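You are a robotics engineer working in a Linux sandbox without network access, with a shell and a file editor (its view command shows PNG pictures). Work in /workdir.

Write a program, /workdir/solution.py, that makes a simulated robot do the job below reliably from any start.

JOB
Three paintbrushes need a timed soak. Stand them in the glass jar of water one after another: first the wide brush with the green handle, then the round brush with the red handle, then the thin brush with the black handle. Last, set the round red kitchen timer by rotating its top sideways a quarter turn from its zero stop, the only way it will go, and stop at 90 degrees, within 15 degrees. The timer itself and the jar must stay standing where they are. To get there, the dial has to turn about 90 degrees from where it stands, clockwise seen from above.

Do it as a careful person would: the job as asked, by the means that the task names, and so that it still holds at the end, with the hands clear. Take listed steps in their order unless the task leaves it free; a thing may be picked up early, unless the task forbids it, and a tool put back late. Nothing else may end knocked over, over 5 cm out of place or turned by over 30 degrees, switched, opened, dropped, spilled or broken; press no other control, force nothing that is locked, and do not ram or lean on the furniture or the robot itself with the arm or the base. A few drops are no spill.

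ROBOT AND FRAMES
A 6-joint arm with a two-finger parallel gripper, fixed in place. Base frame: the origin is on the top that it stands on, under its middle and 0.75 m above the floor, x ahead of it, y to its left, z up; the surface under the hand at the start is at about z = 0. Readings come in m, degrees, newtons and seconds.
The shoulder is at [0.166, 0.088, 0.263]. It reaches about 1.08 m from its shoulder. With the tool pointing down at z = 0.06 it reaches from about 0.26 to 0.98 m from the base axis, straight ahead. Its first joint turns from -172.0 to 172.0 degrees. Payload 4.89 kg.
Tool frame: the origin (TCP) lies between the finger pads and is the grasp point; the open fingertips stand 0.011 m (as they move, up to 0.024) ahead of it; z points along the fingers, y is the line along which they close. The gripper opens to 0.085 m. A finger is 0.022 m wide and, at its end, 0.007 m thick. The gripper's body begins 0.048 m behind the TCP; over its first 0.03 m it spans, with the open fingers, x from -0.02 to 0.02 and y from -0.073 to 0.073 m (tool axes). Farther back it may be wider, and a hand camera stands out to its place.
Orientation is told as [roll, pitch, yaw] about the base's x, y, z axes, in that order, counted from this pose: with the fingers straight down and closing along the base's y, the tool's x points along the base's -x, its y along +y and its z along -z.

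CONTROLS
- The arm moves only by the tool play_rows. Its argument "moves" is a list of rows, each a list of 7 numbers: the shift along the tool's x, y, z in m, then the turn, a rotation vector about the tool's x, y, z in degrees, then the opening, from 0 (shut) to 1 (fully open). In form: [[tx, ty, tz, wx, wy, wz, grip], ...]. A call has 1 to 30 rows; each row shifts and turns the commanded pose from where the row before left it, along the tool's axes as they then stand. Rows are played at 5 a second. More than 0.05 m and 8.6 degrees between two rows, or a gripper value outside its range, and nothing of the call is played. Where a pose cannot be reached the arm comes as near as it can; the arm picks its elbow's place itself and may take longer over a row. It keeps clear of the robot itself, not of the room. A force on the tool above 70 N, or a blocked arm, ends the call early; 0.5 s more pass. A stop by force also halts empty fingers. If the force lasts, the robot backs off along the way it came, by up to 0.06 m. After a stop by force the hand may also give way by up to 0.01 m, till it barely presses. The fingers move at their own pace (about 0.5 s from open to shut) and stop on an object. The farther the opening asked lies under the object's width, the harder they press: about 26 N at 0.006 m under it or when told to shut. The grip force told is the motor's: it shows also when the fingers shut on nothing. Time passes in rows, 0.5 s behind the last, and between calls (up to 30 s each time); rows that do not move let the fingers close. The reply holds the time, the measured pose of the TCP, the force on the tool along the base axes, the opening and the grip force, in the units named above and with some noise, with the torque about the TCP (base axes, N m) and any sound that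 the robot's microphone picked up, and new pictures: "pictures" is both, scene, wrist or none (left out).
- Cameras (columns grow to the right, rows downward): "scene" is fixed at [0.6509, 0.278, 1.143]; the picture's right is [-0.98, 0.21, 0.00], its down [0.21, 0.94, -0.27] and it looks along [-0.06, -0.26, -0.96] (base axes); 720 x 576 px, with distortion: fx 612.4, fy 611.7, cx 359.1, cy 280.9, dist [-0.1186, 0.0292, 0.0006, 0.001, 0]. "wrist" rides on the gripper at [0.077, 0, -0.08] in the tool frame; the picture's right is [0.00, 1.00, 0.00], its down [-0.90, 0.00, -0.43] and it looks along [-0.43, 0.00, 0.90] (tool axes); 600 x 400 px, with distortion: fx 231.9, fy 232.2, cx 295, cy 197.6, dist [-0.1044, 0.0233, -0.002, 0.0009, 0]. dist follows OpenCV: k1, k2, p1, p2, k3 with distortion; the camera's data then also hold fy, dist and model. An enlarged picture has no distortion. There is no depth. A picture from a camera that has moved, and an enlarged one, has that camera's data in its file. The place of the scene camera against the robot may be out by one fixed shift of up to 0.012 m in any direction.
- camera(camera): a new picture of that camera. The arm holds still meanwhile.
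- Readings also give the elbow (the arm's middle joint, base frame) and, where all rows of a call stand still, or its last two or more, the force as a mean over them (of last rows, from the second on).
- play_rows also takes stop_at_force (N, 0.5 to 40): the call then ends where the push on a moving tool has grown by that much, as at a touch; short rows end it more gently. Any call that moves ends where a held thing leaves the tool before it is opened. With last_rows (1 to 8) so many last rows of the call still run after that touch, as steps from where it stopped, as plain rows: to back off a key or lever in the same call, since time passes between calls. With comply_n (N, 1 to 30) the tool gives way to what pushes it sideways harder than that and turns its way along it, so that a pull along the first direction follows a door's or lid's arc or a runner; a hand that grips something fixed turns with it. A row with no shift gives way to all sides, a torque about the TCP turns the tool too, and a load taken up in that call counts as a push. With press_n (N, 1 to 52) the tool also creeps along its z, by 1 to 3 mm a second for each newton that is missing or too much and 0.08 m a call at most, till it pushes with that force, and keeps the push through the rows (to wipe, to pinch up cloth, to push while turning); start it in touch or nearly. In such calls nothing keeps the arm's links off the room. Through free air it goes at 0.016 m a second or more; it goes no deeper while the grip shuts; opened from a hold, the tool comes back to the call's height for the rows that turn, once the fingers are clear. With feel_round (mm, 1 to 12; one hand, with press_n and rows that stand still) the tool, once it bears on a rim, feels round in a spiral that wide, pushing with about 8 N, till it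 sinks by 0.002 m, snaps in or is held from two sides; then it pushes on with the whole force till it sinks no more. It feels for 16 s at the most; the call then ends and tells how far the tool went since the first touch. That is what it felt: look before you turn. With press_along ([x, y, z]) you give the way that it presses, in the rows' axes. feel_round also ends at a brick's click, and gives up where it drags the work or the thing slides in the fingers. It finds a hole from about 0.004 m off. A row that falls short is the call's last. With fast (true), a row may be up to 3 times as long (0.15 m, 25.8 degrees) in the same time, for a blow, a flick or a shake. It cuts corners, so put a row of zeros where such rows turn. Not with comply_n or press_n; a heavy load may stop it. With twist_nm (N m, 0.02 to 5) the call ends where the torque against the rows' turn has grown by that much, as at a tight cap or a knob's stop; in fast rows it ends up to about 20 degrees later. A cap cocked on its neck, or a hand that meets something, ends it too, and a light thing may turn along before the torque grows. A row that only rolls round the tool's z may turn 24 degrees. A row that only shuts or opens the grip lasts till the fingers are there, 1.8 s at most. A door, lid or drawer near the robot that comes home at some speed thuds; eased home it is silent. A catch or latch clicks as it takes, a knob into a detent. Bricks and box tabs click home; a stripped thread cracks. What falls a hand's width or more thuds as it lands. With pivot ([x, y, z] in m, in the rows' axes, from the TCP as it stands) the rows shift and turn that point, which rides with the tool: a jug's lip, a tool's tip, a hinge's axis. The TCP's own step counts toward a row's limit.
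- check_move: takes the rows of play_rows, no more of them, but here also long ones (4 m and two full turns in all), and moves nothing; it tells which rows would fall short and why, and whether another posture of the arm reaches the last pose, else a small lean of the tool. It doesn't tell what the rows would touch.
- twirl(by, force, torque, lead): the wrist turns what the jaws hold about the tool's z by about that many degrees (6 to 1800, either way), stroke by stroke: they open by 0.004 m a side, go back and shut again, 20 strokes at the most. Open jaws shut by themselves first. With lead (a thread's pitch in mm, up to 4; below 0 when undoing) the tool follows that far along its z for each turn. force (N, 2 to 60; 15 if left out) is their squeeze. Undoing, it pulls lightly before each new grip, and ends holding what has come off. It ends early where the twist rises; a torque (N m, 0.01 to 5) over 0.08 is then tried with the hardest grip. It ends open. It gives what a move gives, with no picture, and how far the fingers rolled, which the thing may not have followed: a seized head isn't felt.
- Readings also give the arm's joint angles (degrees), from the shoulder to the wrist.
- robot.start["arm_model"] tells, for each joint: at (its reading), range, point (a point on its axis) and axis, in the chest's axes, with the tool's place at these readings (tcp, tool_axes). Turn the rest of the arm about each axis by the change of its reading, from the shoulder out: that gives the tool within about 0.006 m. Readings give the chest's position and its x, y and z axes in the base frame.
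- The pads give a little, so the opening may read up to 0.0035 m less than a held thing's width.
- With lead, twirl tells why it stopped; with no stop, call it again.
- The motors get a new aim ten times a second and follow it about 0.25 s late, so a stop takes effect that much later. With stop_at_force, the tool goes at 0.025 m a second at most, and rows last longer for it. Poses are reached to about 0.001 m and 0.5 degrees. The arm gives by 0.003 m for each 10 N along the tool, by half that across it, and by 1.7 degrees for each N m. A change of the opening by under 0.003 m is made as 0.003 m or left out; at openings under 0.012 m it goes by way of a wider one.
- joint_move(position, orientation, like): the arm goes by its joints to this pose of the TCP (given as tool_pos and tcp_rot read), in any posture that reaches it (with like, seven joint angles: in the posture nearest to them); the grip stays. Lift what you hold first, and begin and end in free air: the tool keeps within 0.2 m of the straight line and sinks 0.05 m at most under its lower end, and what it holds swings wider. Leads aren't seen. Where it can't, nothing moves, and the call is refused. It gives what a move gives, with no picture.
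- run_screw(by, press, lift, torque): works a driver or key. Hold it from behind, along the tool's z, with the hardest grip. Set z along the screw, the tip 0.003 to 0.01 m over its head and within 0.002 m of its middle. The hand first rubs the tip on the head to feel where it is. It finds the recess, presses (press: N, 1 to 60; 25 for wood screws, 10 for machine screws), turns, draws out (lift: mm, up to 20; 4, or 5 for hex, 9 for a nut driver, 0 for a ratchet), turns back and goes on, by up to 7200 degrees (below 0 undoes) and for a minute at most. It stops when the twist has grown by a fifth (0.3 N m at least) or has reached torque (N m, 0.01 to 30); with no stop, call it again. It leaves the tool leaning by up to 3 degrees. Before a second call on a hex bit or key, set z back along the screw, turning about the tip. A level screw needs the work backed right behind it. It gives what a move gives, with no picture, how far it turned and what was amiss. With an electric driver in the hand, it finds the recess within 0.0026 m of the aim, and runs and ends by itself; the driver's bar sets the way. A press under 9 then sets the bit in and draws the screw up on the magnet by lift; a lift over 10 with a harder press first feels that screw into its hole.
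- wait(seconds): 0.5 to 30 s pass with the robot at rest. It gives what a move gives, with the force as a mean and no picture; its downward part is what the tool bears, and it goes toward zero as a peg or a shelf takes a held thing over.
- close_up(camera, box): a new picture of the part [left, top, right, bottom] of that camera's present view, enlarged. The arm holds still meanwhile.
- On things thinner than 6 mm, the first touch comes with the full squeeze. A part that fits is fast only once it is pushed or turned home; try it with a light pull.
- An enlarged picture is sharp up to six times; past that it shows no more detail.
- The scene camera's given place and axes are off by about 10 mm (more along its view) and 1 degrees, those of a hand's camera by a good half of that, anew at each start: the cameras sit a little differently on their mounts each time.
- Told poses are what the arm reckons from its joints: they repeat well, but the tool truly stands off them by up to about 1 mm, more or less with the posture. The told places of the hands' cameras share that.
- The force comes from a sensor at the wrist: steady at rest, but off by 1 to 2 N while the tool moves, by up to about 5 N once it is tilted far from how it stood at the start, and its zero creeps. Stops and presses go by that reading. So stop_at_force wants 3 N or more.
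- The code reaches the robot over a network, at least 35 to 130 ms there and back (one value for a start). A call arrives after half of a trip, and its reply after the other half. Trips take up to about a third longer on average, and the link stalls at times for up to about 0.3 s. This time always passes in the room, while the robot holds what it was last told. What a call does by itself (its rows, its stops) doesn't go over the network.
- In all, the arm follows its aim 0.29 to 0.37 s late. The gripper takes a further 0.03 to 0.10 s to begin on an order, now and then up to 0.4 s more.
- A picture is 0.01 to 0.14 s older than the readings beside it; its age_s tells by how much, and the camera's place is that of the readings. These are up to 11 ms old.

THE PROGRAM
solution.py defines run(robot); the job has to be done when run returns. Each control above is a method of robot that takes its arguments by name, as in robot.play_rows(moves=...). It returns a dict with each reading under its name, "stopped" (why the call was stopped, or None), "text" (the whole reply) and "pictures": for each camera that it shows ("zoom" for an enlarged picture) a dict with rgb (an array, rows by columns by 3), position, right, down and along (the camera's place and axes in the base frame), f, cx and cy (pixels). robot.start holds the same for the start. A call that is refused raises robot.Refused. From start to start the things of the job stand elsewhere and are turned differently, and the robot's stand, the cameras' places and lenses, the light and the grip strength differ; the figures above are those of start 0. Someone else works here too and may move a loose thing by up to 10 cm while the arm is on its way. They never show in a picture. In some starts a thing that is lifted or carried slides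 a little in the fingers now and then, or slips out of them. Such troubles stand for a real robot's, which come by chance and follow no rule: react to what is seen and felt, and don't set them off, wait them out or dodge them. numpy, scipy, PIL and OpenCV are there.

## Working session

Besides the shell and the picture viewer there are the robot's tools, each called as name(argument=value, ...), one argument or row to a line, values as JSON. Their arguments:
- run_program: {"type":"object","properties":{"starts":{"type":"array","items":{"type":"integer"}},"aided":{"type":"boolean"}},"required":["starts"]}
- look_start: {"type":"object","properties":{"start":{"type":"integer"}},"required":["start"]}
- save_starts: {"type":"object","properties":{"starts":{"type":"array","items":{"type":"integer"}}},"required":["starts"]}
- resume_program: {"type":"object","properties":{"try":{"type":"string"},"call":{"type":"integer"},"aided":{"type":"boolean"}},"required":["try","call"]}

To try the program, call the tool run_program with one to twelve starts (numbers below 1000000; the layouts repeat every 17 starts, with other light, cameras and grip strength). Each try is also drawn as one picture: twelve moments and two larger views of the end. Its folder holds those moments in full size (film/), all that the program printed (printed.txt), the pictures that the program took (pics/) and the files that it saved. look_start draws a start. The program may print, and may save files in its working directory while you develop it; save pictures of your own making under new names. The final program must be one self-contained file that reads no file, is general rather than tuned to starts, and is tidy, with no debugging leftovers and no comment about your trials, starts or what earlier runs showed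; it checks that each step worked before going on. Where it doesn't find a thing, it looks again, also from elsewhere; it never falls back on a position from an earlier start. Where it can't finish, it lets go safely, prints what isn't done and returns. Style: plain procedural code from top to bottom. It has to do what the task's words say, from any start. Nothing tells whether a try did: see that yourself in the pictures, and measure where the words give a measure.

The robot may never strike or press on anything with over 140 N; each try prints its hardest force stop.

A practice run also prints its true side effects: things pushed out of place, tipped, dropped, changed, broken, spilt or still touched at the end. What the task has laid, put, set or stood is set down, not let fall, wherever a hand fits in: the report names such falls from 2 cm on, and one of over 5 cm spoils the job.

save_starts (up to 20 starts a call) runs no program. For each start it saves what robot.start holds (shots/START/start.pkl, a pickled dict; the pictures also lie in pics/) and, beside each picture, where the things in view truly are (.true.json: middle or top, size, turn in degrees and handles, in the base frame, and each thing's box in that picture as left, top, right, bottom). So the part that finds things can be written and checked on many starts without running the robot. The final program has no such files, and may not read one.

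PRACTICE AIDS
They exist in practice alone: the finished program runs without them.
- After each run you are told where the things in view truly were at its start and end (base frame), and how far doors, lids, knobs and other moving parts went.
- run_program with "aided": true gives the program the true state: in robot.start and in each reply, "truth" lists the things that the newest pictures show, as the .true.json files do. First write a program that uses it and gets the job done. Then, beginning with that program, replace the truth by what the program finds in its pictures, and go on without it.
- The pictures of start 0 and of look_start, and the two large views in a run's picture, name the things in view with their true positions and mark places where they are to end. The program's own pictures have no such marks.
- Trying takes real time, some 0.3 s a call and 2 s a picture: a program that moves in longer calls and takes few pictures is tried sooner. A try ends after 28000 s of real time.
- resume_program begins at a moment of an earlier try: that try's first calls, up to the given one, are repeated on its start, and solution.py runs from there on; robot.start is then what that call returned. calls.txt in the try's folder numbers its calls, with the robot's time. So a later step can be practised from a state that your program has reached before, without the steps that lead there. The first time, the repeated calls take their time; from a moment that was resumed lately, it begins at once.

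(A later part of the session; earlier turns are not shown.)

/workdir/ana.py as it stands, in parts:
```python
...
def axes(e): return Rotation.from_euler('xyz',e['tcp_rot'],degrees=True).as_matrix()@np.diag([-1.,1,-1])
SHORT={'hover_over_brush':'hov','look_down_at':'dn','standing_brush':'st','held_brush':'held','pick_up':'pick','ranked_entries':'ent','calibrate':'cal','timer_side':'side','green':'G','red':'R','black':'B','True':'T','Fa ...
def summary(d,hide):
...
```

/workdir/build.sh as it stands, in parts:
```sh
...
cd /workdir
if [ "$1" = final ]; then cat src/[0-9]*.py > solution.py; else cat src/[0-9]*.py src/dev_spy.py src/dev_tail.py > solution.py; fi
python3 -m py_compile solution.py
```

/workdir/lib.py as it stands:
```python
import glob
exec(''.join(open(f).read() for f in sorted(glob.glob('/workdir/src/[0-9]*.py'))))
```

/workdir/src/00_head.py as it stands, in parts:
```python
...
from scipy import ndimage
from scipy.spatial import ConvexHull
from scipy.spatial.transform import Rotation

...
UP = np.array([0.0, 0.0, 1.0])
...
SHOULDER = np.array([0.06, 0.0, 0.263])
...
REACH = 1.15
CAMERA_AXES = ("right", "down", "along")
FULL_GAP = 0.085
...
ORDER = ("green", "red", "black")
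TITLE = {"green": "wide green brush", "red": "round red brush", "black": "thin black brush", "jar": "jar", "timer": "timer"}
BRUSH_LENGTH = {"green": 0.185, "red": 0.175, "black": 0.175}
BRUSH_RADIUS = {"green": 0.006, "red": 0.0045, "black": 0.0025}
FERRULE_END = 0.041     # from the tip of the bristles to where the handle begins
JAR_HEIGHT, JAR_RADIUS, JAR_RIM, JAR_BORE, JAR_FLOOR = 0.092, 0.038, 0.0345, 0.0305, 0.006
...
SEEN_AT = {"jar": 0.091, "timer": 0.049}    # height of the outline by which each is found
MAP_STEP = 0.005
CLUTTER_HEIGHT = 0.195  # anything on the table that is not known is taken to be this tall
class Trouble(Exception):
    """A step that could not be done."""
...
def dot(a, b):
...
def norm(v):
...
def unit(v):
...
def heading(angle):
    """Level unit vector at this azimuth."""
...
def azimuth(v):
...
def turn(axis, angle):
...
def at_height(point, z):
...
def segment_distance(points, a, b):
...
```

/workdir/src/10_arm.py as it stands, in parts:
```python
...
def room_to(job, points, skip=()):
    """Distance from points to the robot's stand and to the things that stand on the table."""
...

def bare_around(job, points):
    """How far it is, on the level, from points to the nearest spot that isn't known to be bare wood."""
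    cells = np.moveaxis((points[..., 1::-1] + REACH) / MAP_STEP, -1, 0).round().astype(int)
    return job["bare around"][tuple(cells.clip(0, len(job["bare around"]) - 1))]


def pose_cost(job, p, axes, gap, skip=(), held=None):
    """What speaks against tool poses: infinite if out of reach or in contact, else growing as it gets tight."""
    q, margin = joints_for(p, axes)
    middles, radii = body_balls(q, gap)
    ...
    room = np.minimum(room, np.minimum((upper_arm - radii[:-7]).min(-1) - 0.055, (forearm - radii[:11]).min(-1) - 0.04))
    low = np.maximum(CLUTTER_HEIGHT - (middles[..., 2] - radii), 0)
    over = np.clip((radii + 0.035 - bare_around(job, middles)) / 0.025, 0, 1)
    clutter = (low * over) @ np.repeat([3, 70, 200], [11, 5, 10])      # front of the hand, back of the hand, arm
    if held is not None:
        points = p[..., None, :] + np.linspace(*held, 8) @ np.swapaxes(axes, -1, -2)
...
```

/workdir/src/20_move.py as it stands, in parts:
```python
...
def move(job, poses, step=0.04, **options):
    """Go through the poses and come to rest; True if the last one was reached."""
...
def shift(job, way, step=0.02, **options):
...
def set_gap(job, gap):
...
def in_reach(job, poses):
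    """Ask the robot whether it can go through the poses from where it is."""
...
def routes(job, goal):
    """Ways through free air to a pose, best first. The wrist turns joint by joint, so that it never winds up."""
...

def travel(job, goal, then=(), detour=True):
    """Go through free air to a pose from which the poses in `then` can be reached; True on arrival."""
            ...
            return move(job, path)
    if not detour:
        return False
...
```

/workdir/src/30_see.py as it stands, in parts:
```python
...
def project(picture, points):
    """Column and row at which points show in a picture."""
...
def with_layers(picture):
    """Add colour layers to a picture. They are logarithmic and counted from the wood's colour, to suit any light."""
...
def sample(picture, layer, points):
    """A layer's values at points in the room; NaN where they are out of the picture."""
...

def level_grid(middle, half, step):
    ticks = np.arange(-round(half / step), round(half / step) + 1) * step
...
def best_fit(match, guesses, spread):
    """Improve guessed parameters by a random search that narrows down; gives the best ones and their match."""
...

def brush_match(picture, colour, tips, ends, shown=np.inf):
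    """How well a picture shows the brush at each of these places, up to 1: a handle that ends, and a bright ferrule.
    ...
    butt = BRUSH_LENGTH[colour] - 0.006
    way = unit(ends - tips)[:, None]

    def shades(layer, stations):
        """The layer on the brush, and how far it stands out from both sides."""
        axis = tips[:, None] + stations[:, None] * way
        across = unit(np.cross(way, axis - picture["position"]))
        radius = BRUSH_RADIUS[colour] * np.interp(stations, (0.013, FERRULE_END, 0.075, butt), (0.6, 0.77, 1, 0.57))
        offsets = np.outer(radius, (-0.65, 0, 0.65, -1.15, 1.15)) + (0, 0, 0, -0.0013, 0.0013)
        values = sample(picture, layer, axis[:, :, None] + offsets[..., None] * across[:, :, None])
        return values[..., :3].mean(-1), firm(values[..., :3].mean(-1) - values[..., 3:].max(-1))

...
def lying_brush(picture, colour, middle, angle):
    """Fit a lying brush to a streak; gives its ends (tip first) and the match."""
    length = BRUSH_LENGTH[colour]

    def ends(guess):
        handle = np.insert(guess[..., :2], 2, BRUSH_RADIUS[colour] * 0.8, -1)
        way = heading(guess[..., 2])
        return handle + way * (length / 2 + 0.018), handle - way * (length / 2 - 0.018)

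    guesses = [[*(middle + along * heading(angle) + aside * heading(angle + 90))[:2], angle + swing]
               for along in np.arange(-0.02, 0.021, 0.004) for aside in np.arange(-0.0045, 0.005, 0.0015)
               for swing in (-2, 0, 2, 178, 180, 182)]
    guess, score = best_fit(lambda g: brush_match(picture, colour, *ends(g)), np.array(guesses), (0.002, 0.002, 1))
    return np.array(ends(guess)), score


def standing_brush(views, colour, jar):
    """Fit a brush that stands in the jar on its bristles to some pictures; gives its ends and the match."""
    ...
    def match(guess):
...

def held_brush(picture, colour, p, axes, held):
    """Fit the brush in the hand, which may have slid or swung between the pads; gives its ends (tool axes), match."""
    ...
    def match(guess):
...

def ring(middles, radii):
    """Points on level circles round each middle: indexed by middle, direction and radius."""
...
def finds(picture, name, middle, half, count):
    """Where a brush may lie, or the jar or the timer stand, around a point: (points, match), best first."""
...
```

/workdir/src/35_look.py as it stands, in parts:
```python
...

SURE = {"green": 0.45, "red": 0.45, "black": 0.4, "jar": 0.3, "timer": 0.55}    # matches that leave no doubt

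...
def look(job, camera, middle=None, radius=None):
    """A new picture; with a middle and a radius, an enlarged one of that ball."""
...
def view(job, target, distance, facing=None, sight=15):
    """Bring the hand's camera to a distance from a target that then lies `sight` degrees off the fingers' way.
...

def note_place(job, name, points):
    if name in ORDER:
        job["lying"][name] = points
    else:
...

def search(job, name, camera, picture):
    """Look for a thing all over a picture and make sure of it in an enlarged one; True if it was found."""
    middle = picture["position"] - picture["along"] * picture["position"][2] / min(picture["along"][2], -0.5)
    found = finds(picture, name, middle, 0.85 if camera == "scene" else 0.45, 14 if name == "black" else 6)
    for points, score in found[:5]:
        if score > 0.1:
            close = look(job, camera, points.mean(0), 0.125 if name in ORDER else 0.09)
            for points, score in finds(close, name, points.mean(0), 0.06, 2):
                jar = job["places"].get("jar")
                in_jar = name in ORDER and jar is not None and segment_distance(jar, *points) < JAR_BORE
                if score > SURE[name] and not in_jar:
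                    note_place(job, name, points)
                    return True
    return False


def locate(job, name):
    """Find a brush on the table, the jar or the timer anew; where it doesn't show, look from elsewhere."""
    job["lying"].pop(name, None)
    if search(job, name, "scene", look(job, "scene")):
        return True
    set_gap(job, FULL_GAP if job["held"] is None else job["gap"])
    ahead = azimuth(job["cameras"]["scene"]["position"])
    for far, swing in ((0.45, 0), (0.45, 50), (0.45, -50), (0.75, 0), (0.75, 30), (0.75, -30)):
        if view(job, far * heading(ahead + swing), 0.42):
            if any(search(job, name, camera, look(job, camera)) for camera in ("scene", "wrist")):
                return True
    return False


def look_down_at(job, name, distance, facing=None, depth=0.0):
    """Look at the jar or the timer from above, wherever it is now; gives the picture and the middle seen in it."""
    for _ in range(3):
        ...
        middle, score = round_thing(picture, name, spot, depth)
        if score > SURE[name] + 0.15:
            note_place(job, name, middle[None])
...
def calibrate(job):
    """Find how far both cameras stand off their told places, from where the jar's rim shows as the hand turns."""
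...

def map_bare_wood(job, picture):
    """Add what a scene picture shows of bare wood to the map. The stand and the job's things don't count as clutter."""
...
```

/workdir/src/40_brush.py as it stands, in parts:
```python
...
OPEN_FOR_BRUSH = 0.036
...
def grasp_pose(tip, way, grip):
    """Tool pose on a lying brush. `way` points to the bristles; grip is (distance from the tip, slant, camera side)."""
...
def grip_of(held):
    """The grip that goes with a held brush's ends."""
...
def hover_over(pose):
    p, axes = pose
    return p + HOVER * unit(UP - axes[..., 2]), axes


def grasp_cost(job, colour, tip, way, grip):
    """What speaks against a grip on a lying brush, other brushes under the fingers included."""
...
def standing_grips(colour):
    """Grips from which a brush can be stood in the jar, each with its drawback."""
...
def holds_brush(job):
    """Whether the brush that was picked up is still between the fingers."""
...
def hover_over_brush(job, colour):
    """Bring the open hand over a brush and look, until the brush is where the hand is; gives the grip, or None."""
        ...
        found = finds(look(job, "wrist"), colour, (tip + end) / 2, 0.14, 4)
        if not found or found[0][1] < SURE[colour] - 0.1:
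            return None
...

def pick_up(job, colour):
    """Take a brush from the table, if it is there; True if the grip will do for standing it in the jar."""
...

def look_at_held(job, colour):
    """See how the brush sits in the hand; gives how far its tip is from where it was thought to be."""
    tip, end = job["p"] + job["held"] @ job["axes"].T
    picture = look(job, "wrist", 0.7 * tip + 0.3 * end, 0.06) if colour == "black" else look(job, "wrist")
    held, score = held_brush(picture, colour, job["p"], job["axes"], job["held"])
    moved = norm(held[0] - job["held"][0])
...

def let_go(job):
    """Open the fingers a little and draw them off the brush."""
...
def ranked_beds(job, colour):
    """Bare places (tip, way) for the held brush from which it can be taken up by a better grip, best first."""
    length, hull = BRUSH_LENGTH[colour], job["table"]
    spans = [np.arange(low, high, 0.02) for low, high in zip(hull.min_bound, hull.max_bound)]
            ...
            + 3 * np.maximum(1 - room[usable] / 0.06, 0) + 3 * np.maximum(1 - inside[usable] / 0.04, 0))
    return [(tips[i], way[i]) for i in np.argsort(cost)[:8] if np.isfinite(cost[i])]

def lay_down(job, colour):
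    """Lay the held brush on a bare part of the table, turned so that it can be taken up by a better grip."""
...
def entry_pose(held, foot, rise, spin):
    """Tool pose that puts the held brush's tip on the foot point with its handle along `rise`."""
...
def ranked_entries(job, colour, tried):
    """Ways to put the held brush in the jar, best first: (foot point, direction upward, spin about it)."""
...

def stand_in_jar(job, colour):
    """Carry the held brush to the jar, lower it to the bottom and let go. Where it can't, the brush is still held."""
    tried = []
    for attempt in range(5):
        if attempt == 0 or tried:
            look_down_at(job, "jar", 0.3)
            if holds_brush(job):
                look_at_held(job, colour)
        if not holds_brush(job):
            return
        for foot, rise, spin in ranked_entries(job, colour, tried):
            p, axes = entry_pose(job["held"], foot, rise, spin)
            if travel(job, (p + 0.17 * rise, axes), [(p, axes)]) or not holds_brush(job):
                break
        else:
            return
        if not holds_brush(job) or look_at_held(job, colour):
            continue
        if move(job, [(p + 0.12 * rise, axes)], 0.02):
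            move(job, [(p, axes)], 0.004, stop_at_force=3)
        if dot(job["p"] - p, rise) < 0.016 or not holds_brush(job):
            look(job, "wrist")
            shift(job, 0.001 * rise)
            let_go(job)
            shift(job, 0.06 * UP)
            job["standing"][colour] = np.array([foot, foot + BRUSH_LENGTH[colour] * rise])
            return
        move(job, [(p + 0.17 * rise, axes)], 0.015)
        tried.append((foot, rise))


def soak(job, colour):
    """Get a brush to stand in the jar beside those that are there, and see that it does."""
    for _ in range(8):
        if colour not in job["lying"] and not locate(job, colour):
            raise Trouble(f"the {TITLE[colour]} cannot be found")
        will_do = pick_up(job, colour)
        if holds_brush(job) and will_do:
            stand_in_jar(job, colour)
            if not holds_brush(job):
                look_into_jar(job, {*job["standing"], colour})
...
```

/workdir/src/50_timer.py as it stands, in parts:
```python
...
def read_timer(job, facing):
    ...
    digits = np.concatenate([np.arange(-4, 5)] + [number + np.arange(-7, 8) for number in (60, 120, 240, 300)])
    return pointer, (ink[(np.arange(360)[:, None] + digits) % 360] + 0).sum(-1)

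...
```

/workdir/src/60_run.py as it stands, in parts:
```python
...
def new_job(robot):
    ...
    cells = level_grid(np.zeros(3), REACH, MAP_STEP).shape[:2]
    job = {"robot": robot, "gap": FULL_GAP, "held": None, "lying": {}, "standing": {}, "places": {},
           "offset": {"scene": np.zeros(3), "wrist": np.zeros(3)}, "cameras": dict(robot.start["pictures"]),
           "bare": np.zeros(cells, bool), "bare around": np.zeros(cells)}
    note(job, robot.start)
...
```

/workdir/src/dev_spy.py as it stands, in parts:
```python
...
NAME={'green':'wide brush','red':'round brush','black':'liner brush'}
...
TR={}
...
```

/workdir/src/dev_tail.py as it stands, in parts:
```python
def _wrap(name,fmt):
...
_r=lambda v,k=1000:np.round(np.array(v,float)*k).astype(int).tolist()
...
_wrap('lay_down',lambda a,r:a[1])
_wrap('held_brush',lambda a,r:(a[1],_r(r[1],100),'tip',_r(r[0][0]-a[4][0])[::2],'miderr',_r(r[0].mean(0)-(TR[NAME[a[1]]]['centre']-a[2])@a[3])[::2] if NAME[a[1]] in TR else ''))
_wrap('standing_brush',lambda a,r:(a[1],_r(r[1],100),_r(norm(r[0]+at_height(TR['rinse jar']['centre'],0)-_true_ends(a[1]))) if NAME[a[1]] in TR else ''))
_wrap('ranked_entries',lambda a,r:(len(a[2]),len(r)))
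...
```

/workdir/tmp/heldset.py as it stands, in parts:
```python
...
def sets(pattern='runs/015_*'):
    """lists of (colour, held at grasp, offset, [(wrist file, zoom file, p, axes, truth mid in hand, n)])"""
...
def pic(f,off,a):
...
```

```bash
cd /workdir && cat > tmp/t_held4.py <<'EOF'
import sys;sys.path.insert(0,'/workdir/tmp')
from heldset import *
for colour,held,off,L in sets():
    if grip_of(held)[0]<.11: continue
    f,fz,p,a,mid,n=L[0];c=pic(fz,off,a);way=unit(held[0]-held[1]);out=[]
    for sh in(0,.012,.02,.04,-.012,-.02):
        h=held+sh*way
        g,s=best_fit(lambda g:brush_match(c,colour,*(p+(e+g[:,:1]*way+g[:,[k]]*(0,1,0))@a.T for e,k in zip(h,(1,2))),shown=.09)-10*np.maximum(abs(g[:,0])-.005,0),np.array([[s,y,y] for s in np.arange(-.008,.009,.001) for y in(-.002,0,.002)]),(.001,.001,.001))
        out.append(f"{g[0]*1000:.0f}({s*100:.0f})")
    print(colour,'true',round(dot(mid-held.mean(0),way)*1000),' '.join(out))
EOF
python3 tmp/t_held4.py
```

```text
green true -1 -1(87) -13(79) -11(43) -6(11) 5(86) 6(73)
red true 1 -1(78) -13(70) -3(30) -4(12) 8(72) 0(54)
black true 1 -2(86) -14(76) -10(30) -6(14) 10(81) 5(58)
green true -1 2(99) -10(95) -9(55) -11(28) 9(76) 6(71)
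red true 1 2(84) -10(79) -12(46) -11(14) 11(69) 3(42)
green true 1 -1(91) -12(84) -11(43) -8(12) 5(88) 7(76)
red true 2 1(76) -11(69) -13(40) -3(16) 9(66) 3(51)
black true 1 -1(74) -12(65) -3(29) -5(17) 11(68) 10(45)
green true 1 2(95) -10(90) -7(44) -6(12) 8(83) 3(79)
red true 3 2(83) -10(78) -13(48) -10(17) 8(71) 4(58)
black true 1 -0(86) -12(79) -7(49) -12(20) 11(79) 7(68)
```

```bash
cd /workdir && cp -r src tmp/src_ctx3a && python3 - <<'EOF'
def edit(path,*pairs):
    s=open(path).read()
    for a,b in pairs:
        if isinstance(a,tuple):
            i=s.index(a[0]);j=s.index(a[1],i) if a[1] else len(s);s=s[:i]+b+s[j:]
        else:
            assert s.count(a)==1,(path,a,s.count(a));s=s.replace(a,b)
    open(path,'w').write(s)
open('tmp/ed.py','w').write('''def edit(path,*pairs):
    s=open(path).read()
    for a,b in pairs:
        if isinstance(a,tuple):
            i=s.index(a[0]);j=s.index(a[1],i) if a[1] else len(s);s=s[:i]+b+s[j:]
        else:
            assert s.count(a)==1,(path,a,s.count(a));s=s.replace(a,b)
    open(path,'w').write(s)
''')
edit('src/00_head.py',("from scipy.spatial import ConvexHull\n",""),
 (("MAP_STEP = 0.005","\n\nclass"),'''
# The map of the table.
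MAP_STEP = 0.01
MAP_LEVELS = 36
FLAT = 0.025            # what stands lower than this is no obstacle
UNSEEN_HEIGHT = 0.2     # a part of the table that no picture shows is taken to bear something this tall
'''))
edit('src/10_arm.py',
 (("def bare_around","def pose_cost"),'''def map_cells(points):
    """Row, column and level of the map's cells in which points lie."""
    cells = ((points + (REACH, REACH, 0)) / MAP_STEP).round().astype(int)
    last = round(2 * REACH / MAP_STEP)
    return cells[..., 1].clip(0, last), cells[..., 0].clip(0, last), cells[..., 2].clip(0, MAP_LEVELS - 1)


'''),
 (("    low = np.maximum(CLUTTER","    if held is not None:"),
 '''    clutter = 10 * (np.maximum(1 - (job["to clutter"][map_cells(middles)] - radii) / 0.04, 0) ** 2).sum(-1)
'''))
edit('src/20_move.py',
 (("def travel(","    if not detour:"),'''def follow(job, path):
    """Go along a path through free air; True on arrival. Where the arm meets something, it goes back."""
    path = [(job["p"], job["axes"]), *path]
    if move(job, path[1:]):
        return True
    if norm(np.array(job["reply"]["contact_force"])) > 15 or "force" in (job["reply"]["stopped"] or ""):
        passed = np.argmin([norm(p - job["p"]) for p, _ in path])
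        move(job, path[max(passed - 1, 0)::-1])
        job["bumps"] += 1
        if job["bumps"] > 2:
            raise Trouble("the arm keeps meeting something")
    return False


def travel(job, goal, then=(), detour=True):
    """Go through free air to a pose from which the poses in `then` can be reached; True on arrival."""
    for path in routes(job, goal)[:3]:
        if in_reach(job, path + list(then)):
            return follow(job, path)
'''))
edit('src/30_see.py',
 ('''def level_grid(''','''def is_wood(picture, points):
    return (sample(picture, "warmth", points) > 0.65) & (np.abs(sample(picture, "tint", points)) < 0.3)


def stereo_points(left, right):
    """Where the things seen at each pixel of the left picture are, by the right one; NaN where that is unclear."""
    lens = np.array([[left["f"], 0, left["cx"]], [0, left["fy"], left["cy"]], [0, 0, 1]])
    matcher = cv2.StereoSGBM_create(0, 64, 5, P1=600, P2=2400, disp12MaxDiff=1, uniquenessRatio=12,
                                    speckleWindowSize=100, speckleRange=1)
    shifts = matcher.compute(*(cv2.undistort(picture["rgb"], lens, np.array(left["dist"])) for picture in (left, right))) / 16
    depth = left["f"] * norm(right["position"] - left["position"]) / np.where(shifts > 5, shifts, np.nan)
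    rows, columns = np.indices(depth.shape)
    rays = np.stack([columns, rows, np.ones_like(rows)], -1) @ np.linalg.inv(lens).T
    return left["position"] + depth[..., None] * rays @ np.array([left[axis] for axis in CAMERA_AXES])


def level_grid('''),
 ('''def brush_match(''','''def brush_radius(colour, stations):
    """A brush's radius at distances from its tip."""
    return BRUSH_RADIUS[colour] * np.interp(stations, (0.013, FERRULE_END, 0.075, BRUSH_LENGTH[colour] - 0.006), (0.6, 0.77, 1, 0.57))


def brush_points(picture, tips, ends, stations, offsets):
    """Points at distances from the tips of brushes, and for each at offsets across the brush as the picture shows it."""
    way = unit(ends - tips)[..., None, :]
    axis = tips[..., None, :] + stations[:, None] * way
    return axis[..., None, :] + offsets[..., None] * unit(np.cross(way, axis - picture["position"]))[..., None, :]


def brush_match('''),
 (('''    way = unit(ends - tips)[:, None]

    def shades''',"        return values[..., :3].mean(-1), firm"),'''
    def shades(layer, stations):
        """The layer on the brush, and how far it stands out from both sides."""
        offsets = np.outer(brush_radius(colour, stations), (-0.65, 0, 0.65, -1.15, 1.15)) + (0, 0, 0, -0.0013, 0.0013)
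        values = sample(picture, layer, brush_points(picture, tips, ends, stations, offsets))
'''),
 ('''    return np.array(ends(guess)), score


def standing_brush''','''    beside = brush_points(picture, *ends(guess), np.linspace(0, length, 20), np.array([[-0.02, -0.012, 0.012, 0.02]]))
    return np.array(ends(guess)), score * min(0.6 + 0.8 * is_wood(picture, beside).mean(), 1)


def standing_brush'''),
 (("def held_brush(","def ring("),'''def blot_out(picture, colour, tip, end):
    """Take a coloured handle out of a picture's black layer, in which its shaded side shows."""
    stations = np.linspace(FERRULE_END, BRUSH_LENGTH[colour] - 0.006, 80)
    points = tip + stations[:, None] * unit(end - tip)
    radii = (brush_radius(colour, stations) + 0.0005) * picture["f"] / dot(points - picture["position"], picture["along"])
    for pixel, radius in zip(project(picture, points), radii):
        cv2.circle(picture["layers"]["black"], pixel.round().astype(int).tolist(), round(radius), -0.3, -1)


def markings(picture, colour, tips, ends):
    """The changes of colour along the front of a handle, from its ferrule and its paint splashes, as a unit vector."""
    stations = np.arange(FERRULE_END - 0.004, 0.11, 0.0006)
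    points = brush_points(picture, tips, ends, stations, np.outer(brush_radius(colour, stations), (-0.5, 0, 0.5)))
    values = np.concatenate([sample(picture, layer, points) for layer in ("r", "tint", "warmth")], -1)
    changes = np.tanh(np.nan_to_num(ndimage.gaussian_filter1d(values, 1.5, axis=-2, order=1)) / 0.3)
    return unit(changes.reshape(*changes.shape[:-2], -1))


def fit_in_hand(job, held, match, slides, swings):
    """Fit a held brush that may have slid along itself or swung between the pads; gives its ends and the match."""
    way = unit(held[0] - held[1])
    pivot = held[0] - grip_of(held)[0] * way

    def ends(guess):
        slide = np.clip(guess[..., :1], slides[0], slides[-1])
        spin = turn(np.array([0.0, -1, 0]), np.clip(guess[..., 1], swings[0], swings[-1]))
        return [pivot + np.einsum("...ij,...j", spin, end - pivot + slide * way) + guess[..., [aside]] * (0, 1, 0)
                for end, aside in zip(held, (2, 3))]

    guesses = np.array([(slide, swing, aside, aside) for slide in slides for swing in swings for aside in (-0.0015, 0, 0.0015)])
    guess, score = best_fit(lambda g: match(*(job["p"] + end @ job["axes"].T for end in ends(g))), guesses, (0.001, 1, 0.0007, 0.0007))
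    return np.array(ends(guess)), score


'''))
edit('src/35_look.py',
 ('''SURE = {"green": 0.45, "red": 0.45, "black": 0.4, "jar": 0.3, "timer": 0.55}    # matches that leave no doubt''',
  '''ENOUGH = {"green": 0.45, "red": 0.45, "black": 0.45, "jar": 0.3, "timer": 0.55}     # least match that counts as a find'''),
 (("def search(","def look_down_at"),'''def search(job, name, camera, picture):
    """Look for a thing all over a picture and make sure of it in an enlarged one; True if it was found."""
    middle = picture["position"] - picture["along"] * picture["position"][2] / min(picture["along"][2], -0.5)
    jar = job["places"].get("jar") if name in ORDER else None
    best, best_score = None, ENOUGH[name]
    for spot, likeness in finds(picture, name, middle, 0.85 if camera == "scene" else 0.45, 14 if name == "black" else 6)[:5]:
        if likeness > 0.08 and best_score < ENOUGH[name] + 0.13:
            close = look(job, camera, spot.mean(0), 0.125 if name in ORDER else 0.09)
            for points, score in finds(close, name, spot.mean(0), 0.06, 2):
                if score > best_score and (jar is None or segment_distance(jar, *points) > JAR_BORE):
                    best, best_score = points, score
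    if best is not None:
        note_place(job, name, best)
    return best is not None


def locate(job, name):
    """Find a brush on the table, the jar or the timer anew; where it doesn't show, look from over the other things."""
    if search(job, name, "scene", look(job, "scene")):
        return True
    set_gap(job, FULL_GAP if job["held"] is None else job["gap"])
    scene = job["cameras"]["scene"]
    aim = scene["position"] - scene["along"] * scene["position"][2] / scene["along"][2]
    spots = [at_height(job["p"], 0)] * bool(job["seen at"]) + job["seen at"] + [aim]
    for i, spot in enumerate(spots):
        if all(norm(spot - earlier) > 0.15 for earlier in spots[:i]) and view(job, spot, 0.42):
            if any(search(job, name, camera, look(job, camera)) for camera in ("scene", "wrist")):
                return True
    return False


'''),
 ('''def note_place(job, name, points):
''','''def note_place(job, name, points):
    job["seen at"].append(at_height(points.mean(0), 0))
'''),
 ("score > SURE[name] + 0.15","score > ENOUGH[name] + 0.15"),
 (("def map_bare_wood",None),'''def stereo_pair(job, target, facing):
    """Two pictures from high over a target, the second taken a little to the right; None if the arm can't."""
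    if view(job, target, 0.48, facing):
        for step in (0.06, -0.06):
            beside = [(job["p"] + step * job["axes"][:, 1], job["axes"])]
            if in_reach(job, beside):
                first = look(job, "wrist")
                if move(job, beside):
                    return [first, look(job, "wrist")][::1 if step > 0 else -1]
    return None


def map_table(job):
    """Measure how tall the other things around the work are, and where the table's top is bare."""
    grid = level_grid(np.zeros(3), REACH, MAP_STEP)
    clear = is_wood(look(job, "scene"), grid) | (room_to(job, grid) < 0.03)
    bare, heights = np.zeros_like(clear), np.zeros(clear.shape)
    for target in [job["places"]["jar"], *(ends[1] for ends in job["lying"].values()), job["places"]["timer"]]:
        unseen = ndimage.binary_opening(~clear & (heights == 0), iterations=1) & (norm(grid - target) < 0.35)
        pair = stereo_pair(job, target, azimuth((grid[unseen] - target).sum(0)) + 90)
        if pair:
            points = stereo_points(*pair)
            level = sample(dict(pair[0], dist=np.zeros(5), layers={"z": points[..., 2]}), "z", grid)
            wood = is_wood(pair[0], grid)
            clear |= wood | (level < FLAT)
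            bare |= wood & (np.abs(level) < FLAT)
            points = points[(points[..., 2] > FLAT) & (points[..., 2] < 0.24)]
            points = points[(room_to(job, points) > 0.03) & (norm(points - SHOULDER) > 0.24)]
            np.maximum.at(heights, map_cells(points)[:2], points[:, 2])
    heights[ndimage.binary_opening(~clear & (heights == 0), iterations=1)] = UNSEEN_HEIGHT
    heights = ndimage.rank_filter(heights, -4, 3)
    free = heights[..., None] <= np.maximum(np.arange(MAP_LEVELS) * MAP_STEP, FLAT)
    job["to clutter"] = MAP_STEP * ndimage.distance_transform_edt(free)
    job["bare around"] = MAP_STEP * ndimage.distance_transform_edt(ndimage.median_filter(bare, 5))


def survey(job):
    """Find the things of the job, calibrate the cameras and map the table."""
    first = with_layers(job["robot"].start["pictures"]["scene"])
    missing = [name for name in ("jar", "timer", *ORDER) if not search(job, name, "scene", first)]
    for name in missing:
        if not locate(job, name):
            raise Trouble(f"the {TITLE[name]} cannot be found")
    set_gap(job, FULL_GAP)
    calibrate(job)
    map_table(job)


def look_into_jar(job, colours, least=0.2):
    """See from two sides or more which of these brushes stand in the jar, and how."""
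    set_gap(job, FULL_GAP)
    opposite = azimuth(sum((tip - end for tip, end in job["standing"].values()), UP))
    views = []
    for swing in (50, -50, 0, 180):
        picture, _ = look_down_at(job, "jar", 0.28, opposite + swing)
        views.append(dict(picture, position=picture["position"] - job["places"]["jar"]))
        if len(views) >= 2:
            standing = {}
            for colour in sorted(colours, key=ORDER.index):
                ends, score = standing_brush(views[-2:], colour, np.zeros(3))
                if score > least:
                    standing[colour] = job["places"]["jar"] + ends
                    for picture in views[-2:] * (colour != "black"):
                        blot_out(picture, colour, *ends)
            if len(standing) == len(colours):
                break
    job["standing"] = standing
'''))
edit('src/40_brush.py',
 ("SURE[colour] - 0.1","ENOUGH[colour] - 0.15"),
 (("def pick_up(","def let_go"),'''def look_at_held(job):
    tip, end = job["p"] + job["held"] @ job["axes"].T
    return look(job, "wrist", tip + 0.055 * unit(end - tip), 0.06)


def note_grip(job, colour):
    """See exactly how the brush lies in the shut hand, and note its markings; False if it isn't held as planned."""
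    picture = look_at_held(job)
    held, score = fit_in_hand(job, job["held"], lambda tips, ends: brush_match(picture, colour, tips, ends, 0.09),
                              np.arange(-0.06, 0.06, 0.002), [0])
    if score < 0.35 or norm(held[0] - job["held"][0]) > 0.012:
        return False
    job["held"] = held
    job["as gripped"] = held, markings(picture, colour, *(job["p"] + held @ job["axes"].T))
    return True


def follow_slip(job, colour):
    """See whether the brush has slid in the fingers; gives how far its tip has gone since the last look."""
    picture = look_at_held(job)
    gripped, marks = job["as gripped"]
    slides = [0] if colour == "black" else np.arange(-0.004, 0.021, 0.002)      # a plain handle doesn't show a slide
    held, score = fit_in_hand(job, gripped, lambda tips, ends: markings(picture, colour, tips, ends) @ marks,
                              slides, np.arange(-10, 41.0))
    if score < 0.3:
        return np.inf
    gone, job["held"] = norm(held[0] - job["held"][0]), held
    return gone


def pick_up(job, colour):
    """Take a brush from the table, if it is there; True if the grip will do for standing it in the jar."""
    set_gap(job, OPEN_FOR_BRUSH + 0.02)
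    choice = hover_over_brush(job, colour)
    tip, end = job["lying"].pop(colour)
    if choice is None:
        return False
    grip, will_do = choice
    p, axes = grasp_pose(tip, unit(tip - end), grip)
    job["gap"] = OPEN_FOR_BRUSH
    if move(job, [(hover_over((p, axes))[0] * 0.4 + p * 0.6, axes)], 0.02, stop_at_force=8):
        move(job, [(p + 0.008 * UP, axes), (p - 0.006 * UP, axes)], 0.003, stop_at_force=3)
    if job["p"][2] < p[2] + 0.008:      # the fingertips are on the table, and not on something else
        set_gap(job, 0.016)
        set_gap(job, 0.0)
        job["held"] = ((np.array([tip, end]) - job["p"]) @ job["axes"]) * (1, 0, 1)
    if holds_brush(job) and (not will_do or note_grip(job, colour)):
        move(job, [hover_over((job["p"], job["axes"]))], 0.015)
    else:
        let_go(job)
    return will_do


'''),
 (('''    length, hull = BRUSH_LENGTH''',"    return [(tips[i], way[i])"),'''    length = BRUSH_LENGTH[colour]
    grid = level_grid(np.zeros(3), REACH, MAP_STEP)[::2, ::2]
    middles = grid[(job["bare around"][::2, ::2] > 0.04) & (norm(grid - SHOULDER) < 0.9)]
    way = np.tile(heading(np.arange(0, 360, 15.0)), (len(middles), 1))
    tips = np.repeat(middles, 24, 0) + way * length / 2
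    points = tips[:, None] - np.linspace(0, length, 9)[:, None] * way[:, None]
    room = np.min([job["bare around"][map_cells(points)[:2]], room_to(job, points) - 0.01]
                  + [segment_distance(points, *ends) for ends in job["lying"].values()], (0, 2))
    tips, way, room = tips[room > 0.03], way[room > 0.03], room[room > 0.03]
    cost = (grasp_cost(job, colour, tips, way, grip_of(job["held"]))
            + grasp_cost(job, colour, tips, way, standing_grips(colour)[0][0])
            + 3 * norm(tips - job["p"]) + 3 * norm(tips - job["places"]["jar"]) + 6 * np.maximum(1 - room / 0.09, 0))
'''),
 ('''    look_at_held(job, colour)
    p, axes = grasp_pose(tip, way, grip_of(job["held"]))
    move(job, [hover_over((p, axes)), (p + 0.025 * UP, axes)], 0.02)
    move(job, [(p - 0.006 * UP, axes)], 0.003, stop_at_force=4)
''','''    p, axes = pose
    if move(job, [(p + 0.02 * UP, axes)], 0.005, stop_at_force=6):
        move(job, [(p - 0.006 * UP, axes)], 0.003, stop_at_force=4)
'''),
 (("def stand_in_jar(",None),'''def stand_in_jar(job, colour):
    """Carry the held brush to the jar, lower it to the bottom and let go; False if it is dropped or still held."""
    tried = []
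    for _ in range(5):
        for foot, rise, spin in ranked_entries(job, colour, tried):
            p, axes = entry_pose(job["held"], foot, rise, spin)
            if travel(job, (p + 0.17 * rise, axes), [(p, axes)]) or not holds_brush(job):
                break
        else:
            return False
        slip = follow_slip(job, colour) if holds_brush(job) else np.inf
        if slip > (0.03 if colour == "black" else 0.08):
            return False
        if slip > 0.007:
            continue
        p, axes = entry_pose(job["held"], foot, rise, spin)
        if move(job, [(p + 0.12 * rise, axes)], 0.02):
            move(job, [(p, axes)], 0.004, stop_at_force=3)
        if not holds_brush(job):
            shift(job, 0.1 * rise, 0.015)
            return True
        if dot(job["p"] - p, rise) < 0.016:
            shift(job, 0.001 * rise)
            let_go(job)
            shift(job, 0.06 * UP)
            job["standing"][colour] = np.array([foot, foot + BRUSH_LENGTH[colour] * rise])
            return True
        move(job, [(p + 0.17 * rise, axes)], 0.015)
        tried.append((foot, rise))
        look_down_at(job, "jar", 0.3)
        if not holds_brush(job):
            return False
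    return False


def soak(job, colour):
    """Get a brush to stand in the jar beside those that are there, and see that it does."""
    for _ in range(16):
        if colour not in job["lying"] and not locate(job, colour):
            look_into_jar(job, {*job["standing"], colour}, least=0.13)
            if colour in job["standing"]:
                return
            raise Trouble(f"the {TITLE[colour]} cannot be found")
        if pick_up(job, colour) and holds_brush(job) and stand_in_jar(job, colour):
            look_into_jar(job, {*job["standing"], colour})
            if colour in job["standing"]:
                return
        if holds_brush(job):
            lay_down(job, colour)
    raise Trouble(f"the {TITLE[colour]} could not be stood in the jar")
'''))
edit('src/50_timer.py',("(ink[(np.arange(360)[:, None] + digits) % 360] + 0).sum(-1)","ink[(np.arange(360)[:, None] + digits) % 360].sum(-1)"))
edit('src/60_run.py',
 ('''"lying": {}, "standing": {}, "places": {},
''','''"bumps": 0, "lying": {}, "standing": {}, "places": {}, "seen at": [],
'''),
 ('''"bare": np.zeros(cells, bool), "bare around": np.zeros(cells)}''','''"to clutter": np.ones((*cells, MAP_LEVELS)), "bare around": np.zeros(cells)}'''))
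edit('src/dev_tail.py',
 (("_wrap('held_brush'","_wrap('standing_brush'"),'''_C=[None]
_wrap('fit_in_hand',lambda a,r:(_r(r[1],100),_r(r[0][0]-a[1][0]),min((_r(norm(r[0].mean(0)-(TR[n]['centre']-a[0]['p'])@a[0]['axes'])) for n in NAME.values() if n in TR),default='')))
_mt=map_table
def map_table(job):
    _mt(job);np.savez_compressed('map.npz',c=job['to clutter'].astype(np.float16),b=job['bare around'],lying=np.array([job['lying'][c] for c in ORDER]),places=np.array([job['places'][c] for c in('jar','timer')]))
'''))
EOF
./build.sh && echo built; sed -i "s/'held_brush':'held'/'fit_in_hand':'held'/; s/search \\\\('\\\\w+', 'scene', True|/search \\\\('\\\\w+', 'scene', True, [12]?\\\\d\\\\)|/" ana.py; grep -n "hide=r" ana.py
```

```text
built
30:    hide=r"finds|HELD|look_down_at \('\w+', [0-7]\)|search \('\w+', 'scene', True, [12]?\d\)|ranked_entries \(0, 8"
```

run_program(
  starts=[9,3],
  aided=true,
)

```text
start 9: the program ran to its end; ended at 519 s after 311 calls; force stops 0; side effects: none; picture: runs/016_start9/film.png
truly, at the start (base frame, m): wide brush middle [0.578, -0.431, 0.006], turned -58.0 degrees; rinse jar middle [0.405, -0.47, 0.046], turned -134.0 degrees; round brush middle [0.423, -0.62, 0.004], turned 58.0 degrees; liner brush middle [0.753, -0.54, 0.002], turned 171.0 degrees; dial middle [0.45, -0.233, 0.048], turned to 0.0 degrees (shut 0.0, open 355.0); kitchen timer middle [0.45, -0.233, 0.017], turned 125.0 degrees; wheel head middle [0.166, -0.428, 0.039], turned to -0.0 degrees (shut 0.0, open 360.0)
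truly, at the end (base frame, m): wide brush middle [0.418, -0.457, 0.082], turned -133.0 degrees; rinse jar middle [0.405, -0.47, 0.046], turned -134.0 degrees; round brush middle [0.611, -0.651, 0.004], turned 19.0 degrees; liner brush middle [0.753, -0.54, 0.002], turned 171.0 degrees; dial middle [0.45, -0.233, 0.048], turned to 0.0 degrees (shut 0.0, open 355.0); gesso cup middle [0.467, -0.707, 0.021], turned 135.0 degrees; gesso pump middle [0.301, -0.738, 0.173], slid to -0.0 (shut 0.0, open 0.013); mixing cup middle [0.4, -0.781, 0.021], turned 135.0 degrees; paint rag middle [0.603, -0.839, 0.001], its own corners [[0.715, -0.821, 0.001], [0.582, -0.731, 0.003], [0.491, -0.857, 0.003], [0.62, -0.951, 0.001]], 100% lying open; gesso bottle middle [0.293, -0.746, 0.07], turned 135.0 degrees; practice canvas board middle [0.297, -0.559, 0.002], turned 139.0 degrees; dryer drawer middle [0.494, -0.97, 0.032], slid to -0.0 (shut 0.0, open 0.205); mixer power button middle [0.284, -0.876, 0.034], slid to -0.0 (shut 0.0, open 0.002); mixer cup middle [0.247, -0.912, 0.082], slid to -0.0 (shut 0.0, open 0.004); paint dryer middle [0.442, -1.022, 0.052], turned 135.0 degrees; paint mixer middle [0.247, -0.912, 0.034], turned 135.0 degrees
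truly, parts that move: dial turns from 0 (shut) to 355 (open) degrees: 0 at the start, 0 to 0 on the way, 0 at the end; wheel head turns from 0 (shut) to 360 (open) degrees: -0 at the start, -0 to -0 on the way, -0 at the end; gesso pump slides from 0 (shut) to 13 (open) mm: -0 at the start, -0 to -0 on the way, -0 at the end; mixer cup slides from 0 (shut) to 4 (open) mm: -0 at the start, -0 to -0 on the way, -0 at the end; mixer power button slides from 0 (shut) to 2 (open) mm: -0 at the start, -0 to -0 on the way, -0 at the end; dryer dial turns from 0 (shut) to 180 (open) degrees: 0 at the start, 0 to 0 on the way, 0 at the end; dryer drawer slides from 0 (shut) to 205 (open) mm: -0 at the start, -0 to -0 on the way, -0 at the end
Stopped: the round red brush could not be stood in the jar.
Not done: the round red brush is not in the jar; the thin black brush is not in the jar; the timer is not set.

start 3: the program ran to its end; ended at 373 s after 208 calls; force stops 1, the hardest at 70 N; side effects: none; picture: runs/016_start3/film.png
truly, at the start (base frame, m): wide brush middle [0.311, -0.219, 0.006], turned -46.0 degrees; rinse jar middle [0.222, -0.296, 0.046], turned 135.0 degrees; round brush middle [0.656, -0.736, 0.004], turned 136.0 degrees; liner brush middle [0.415, -0.4, 0.002], turned -139.0 degrees; dial middle [0.45, -0.255, 0.048], turned to 0.0 degrees (shut 0.0, open 355.0); wheel head middle [0.131, -0.392, 0.039], turned to -0.0 degrees (shut 0.0, open 360.0); gesso pump middle [0.266, -0.703, 0.173], slid to -0.0 (shut 0.0, open 0.013); black-tipped pen cap middle [0.065, -0.498, 0.005], turned -51.0 degrees; black-tipped pen middle [0.102, -0.539, 0.005], turned -50.0 degrees; sponge middle [-0.028, -0.481, 0.016];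 white paint pot lid middle [0.032, -0.633, 0.029], turned 135.0 degrees; yellow paint pot lid middle [-0.035, -0.594, 0.029], turned 135.0 degrees; practice canvas board middle [0.262, -0.523, 0.002], turned 139.0 degrees; stirring stick middle [0.121, -0.628, 0.003], turned -42.0 degrees; white paint pot middle [0.032, -0.633, 0.016], turned 135.0 degrees; yellow paint pot middle [-0.035, -0.594, 0.016], turned 135.0 degrees
truly, at the end (base frame, m): wide brush middle [0.206, -0.306, 0.082], turned 28.0 degrees; rinse jar middle [0.222, -0.296, 0.046], turned 135.0 degrees; round brush middle [0.202, -0.294, 0.078], turned 36.0 degrees; liner brush middle [0.206, -0.317, 0.085], turned 18.0 degrees; dial middle [0.452, -0.255, 0.048], turned to 88.6 degrees (shut 0.0, open 355.0); wheel head middle [0.131, -0.392, 0.039], turned to -0.0 degrees (shut 0.0, open 360.0); half-done ring painting middle [0.018, -0.216, 0.002], turned 129.0 degrees; kitchen timer middle [0.452, -0.255, 0.017], turned 130.0 degrees; practice canvas board middle [0.262, -0.523, 0.002], turned 139.0 degrees; black-tipped pen cap middle [0.065, -0.498, 0.005], turned -51.0 degrees; black-tipped pen middle [0.102, -0.539, 0.005], turned -50.0 degrees; sponge middle [-0.028, -0.481, 0.016]; gesso pump middle [0.266, -0.703, 0.173], slid to -0.0 (shut 0.0, open 0.013); stirring stick middle [0.121, -0.628, 0.003], turned -42.0 degrees; spoilt index card middle [-0.109, -0.174, 0.001], its own corners [[-0.088, -0.103, 0.0], [-0.181, -0.189, 0.0], [-0.129, -0.245, 0.0], [-0.037, -0.158, 0.001]], 100% lying open
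truly, parts that move: dial turns from 0 (shut) to 355 (open) degrees: 0 at the start, 0 to 90.3 on the way, 88.6 at the end; wheel head turns from 0 (shut) to 360 (open) degrees: -0 at the start, -0 to -0 on the way, -0 at the end; gesso pump slides from 0 (shut) to 13 (open) mm: -0 at the start, -0 to -0 on the way, -0 at the end; dryer drawer slides from 0 (shut) to 205 (open) mm: -0 at the start, -0 to -0 on the way, -0 at the end; mixer power button slides from 0 (shut) to 2 (open) mm: -0 at the start, -0 to -0 on the way, -0 at the end; mixer cup slides from 0 (shut) to 4 (open) mm: -0 at the start, -0 to -0 on the way, -0 at the end
Done: three brushes soak and the timer is set.
```

```bash
cd /workdir && wc -l src/*.py && ls runs | tail -8
```

```text
   95 src/00_head.py
   89 src/10_arm.py
  119 src/20_move.py
  286 src/30_see.py
  194 src/35_look.py
  266 src/40_brush.py
  103 src/50_timer.py
   48 src/60_run.py
   68 src/dev_aided.py
   25 src/dev_spy.py
   39 src/dev_tail.py
 1332 total
013_start7
014_start2
015_start2
015_start3
015_start7
015_start9
016_start3
016_start9
```

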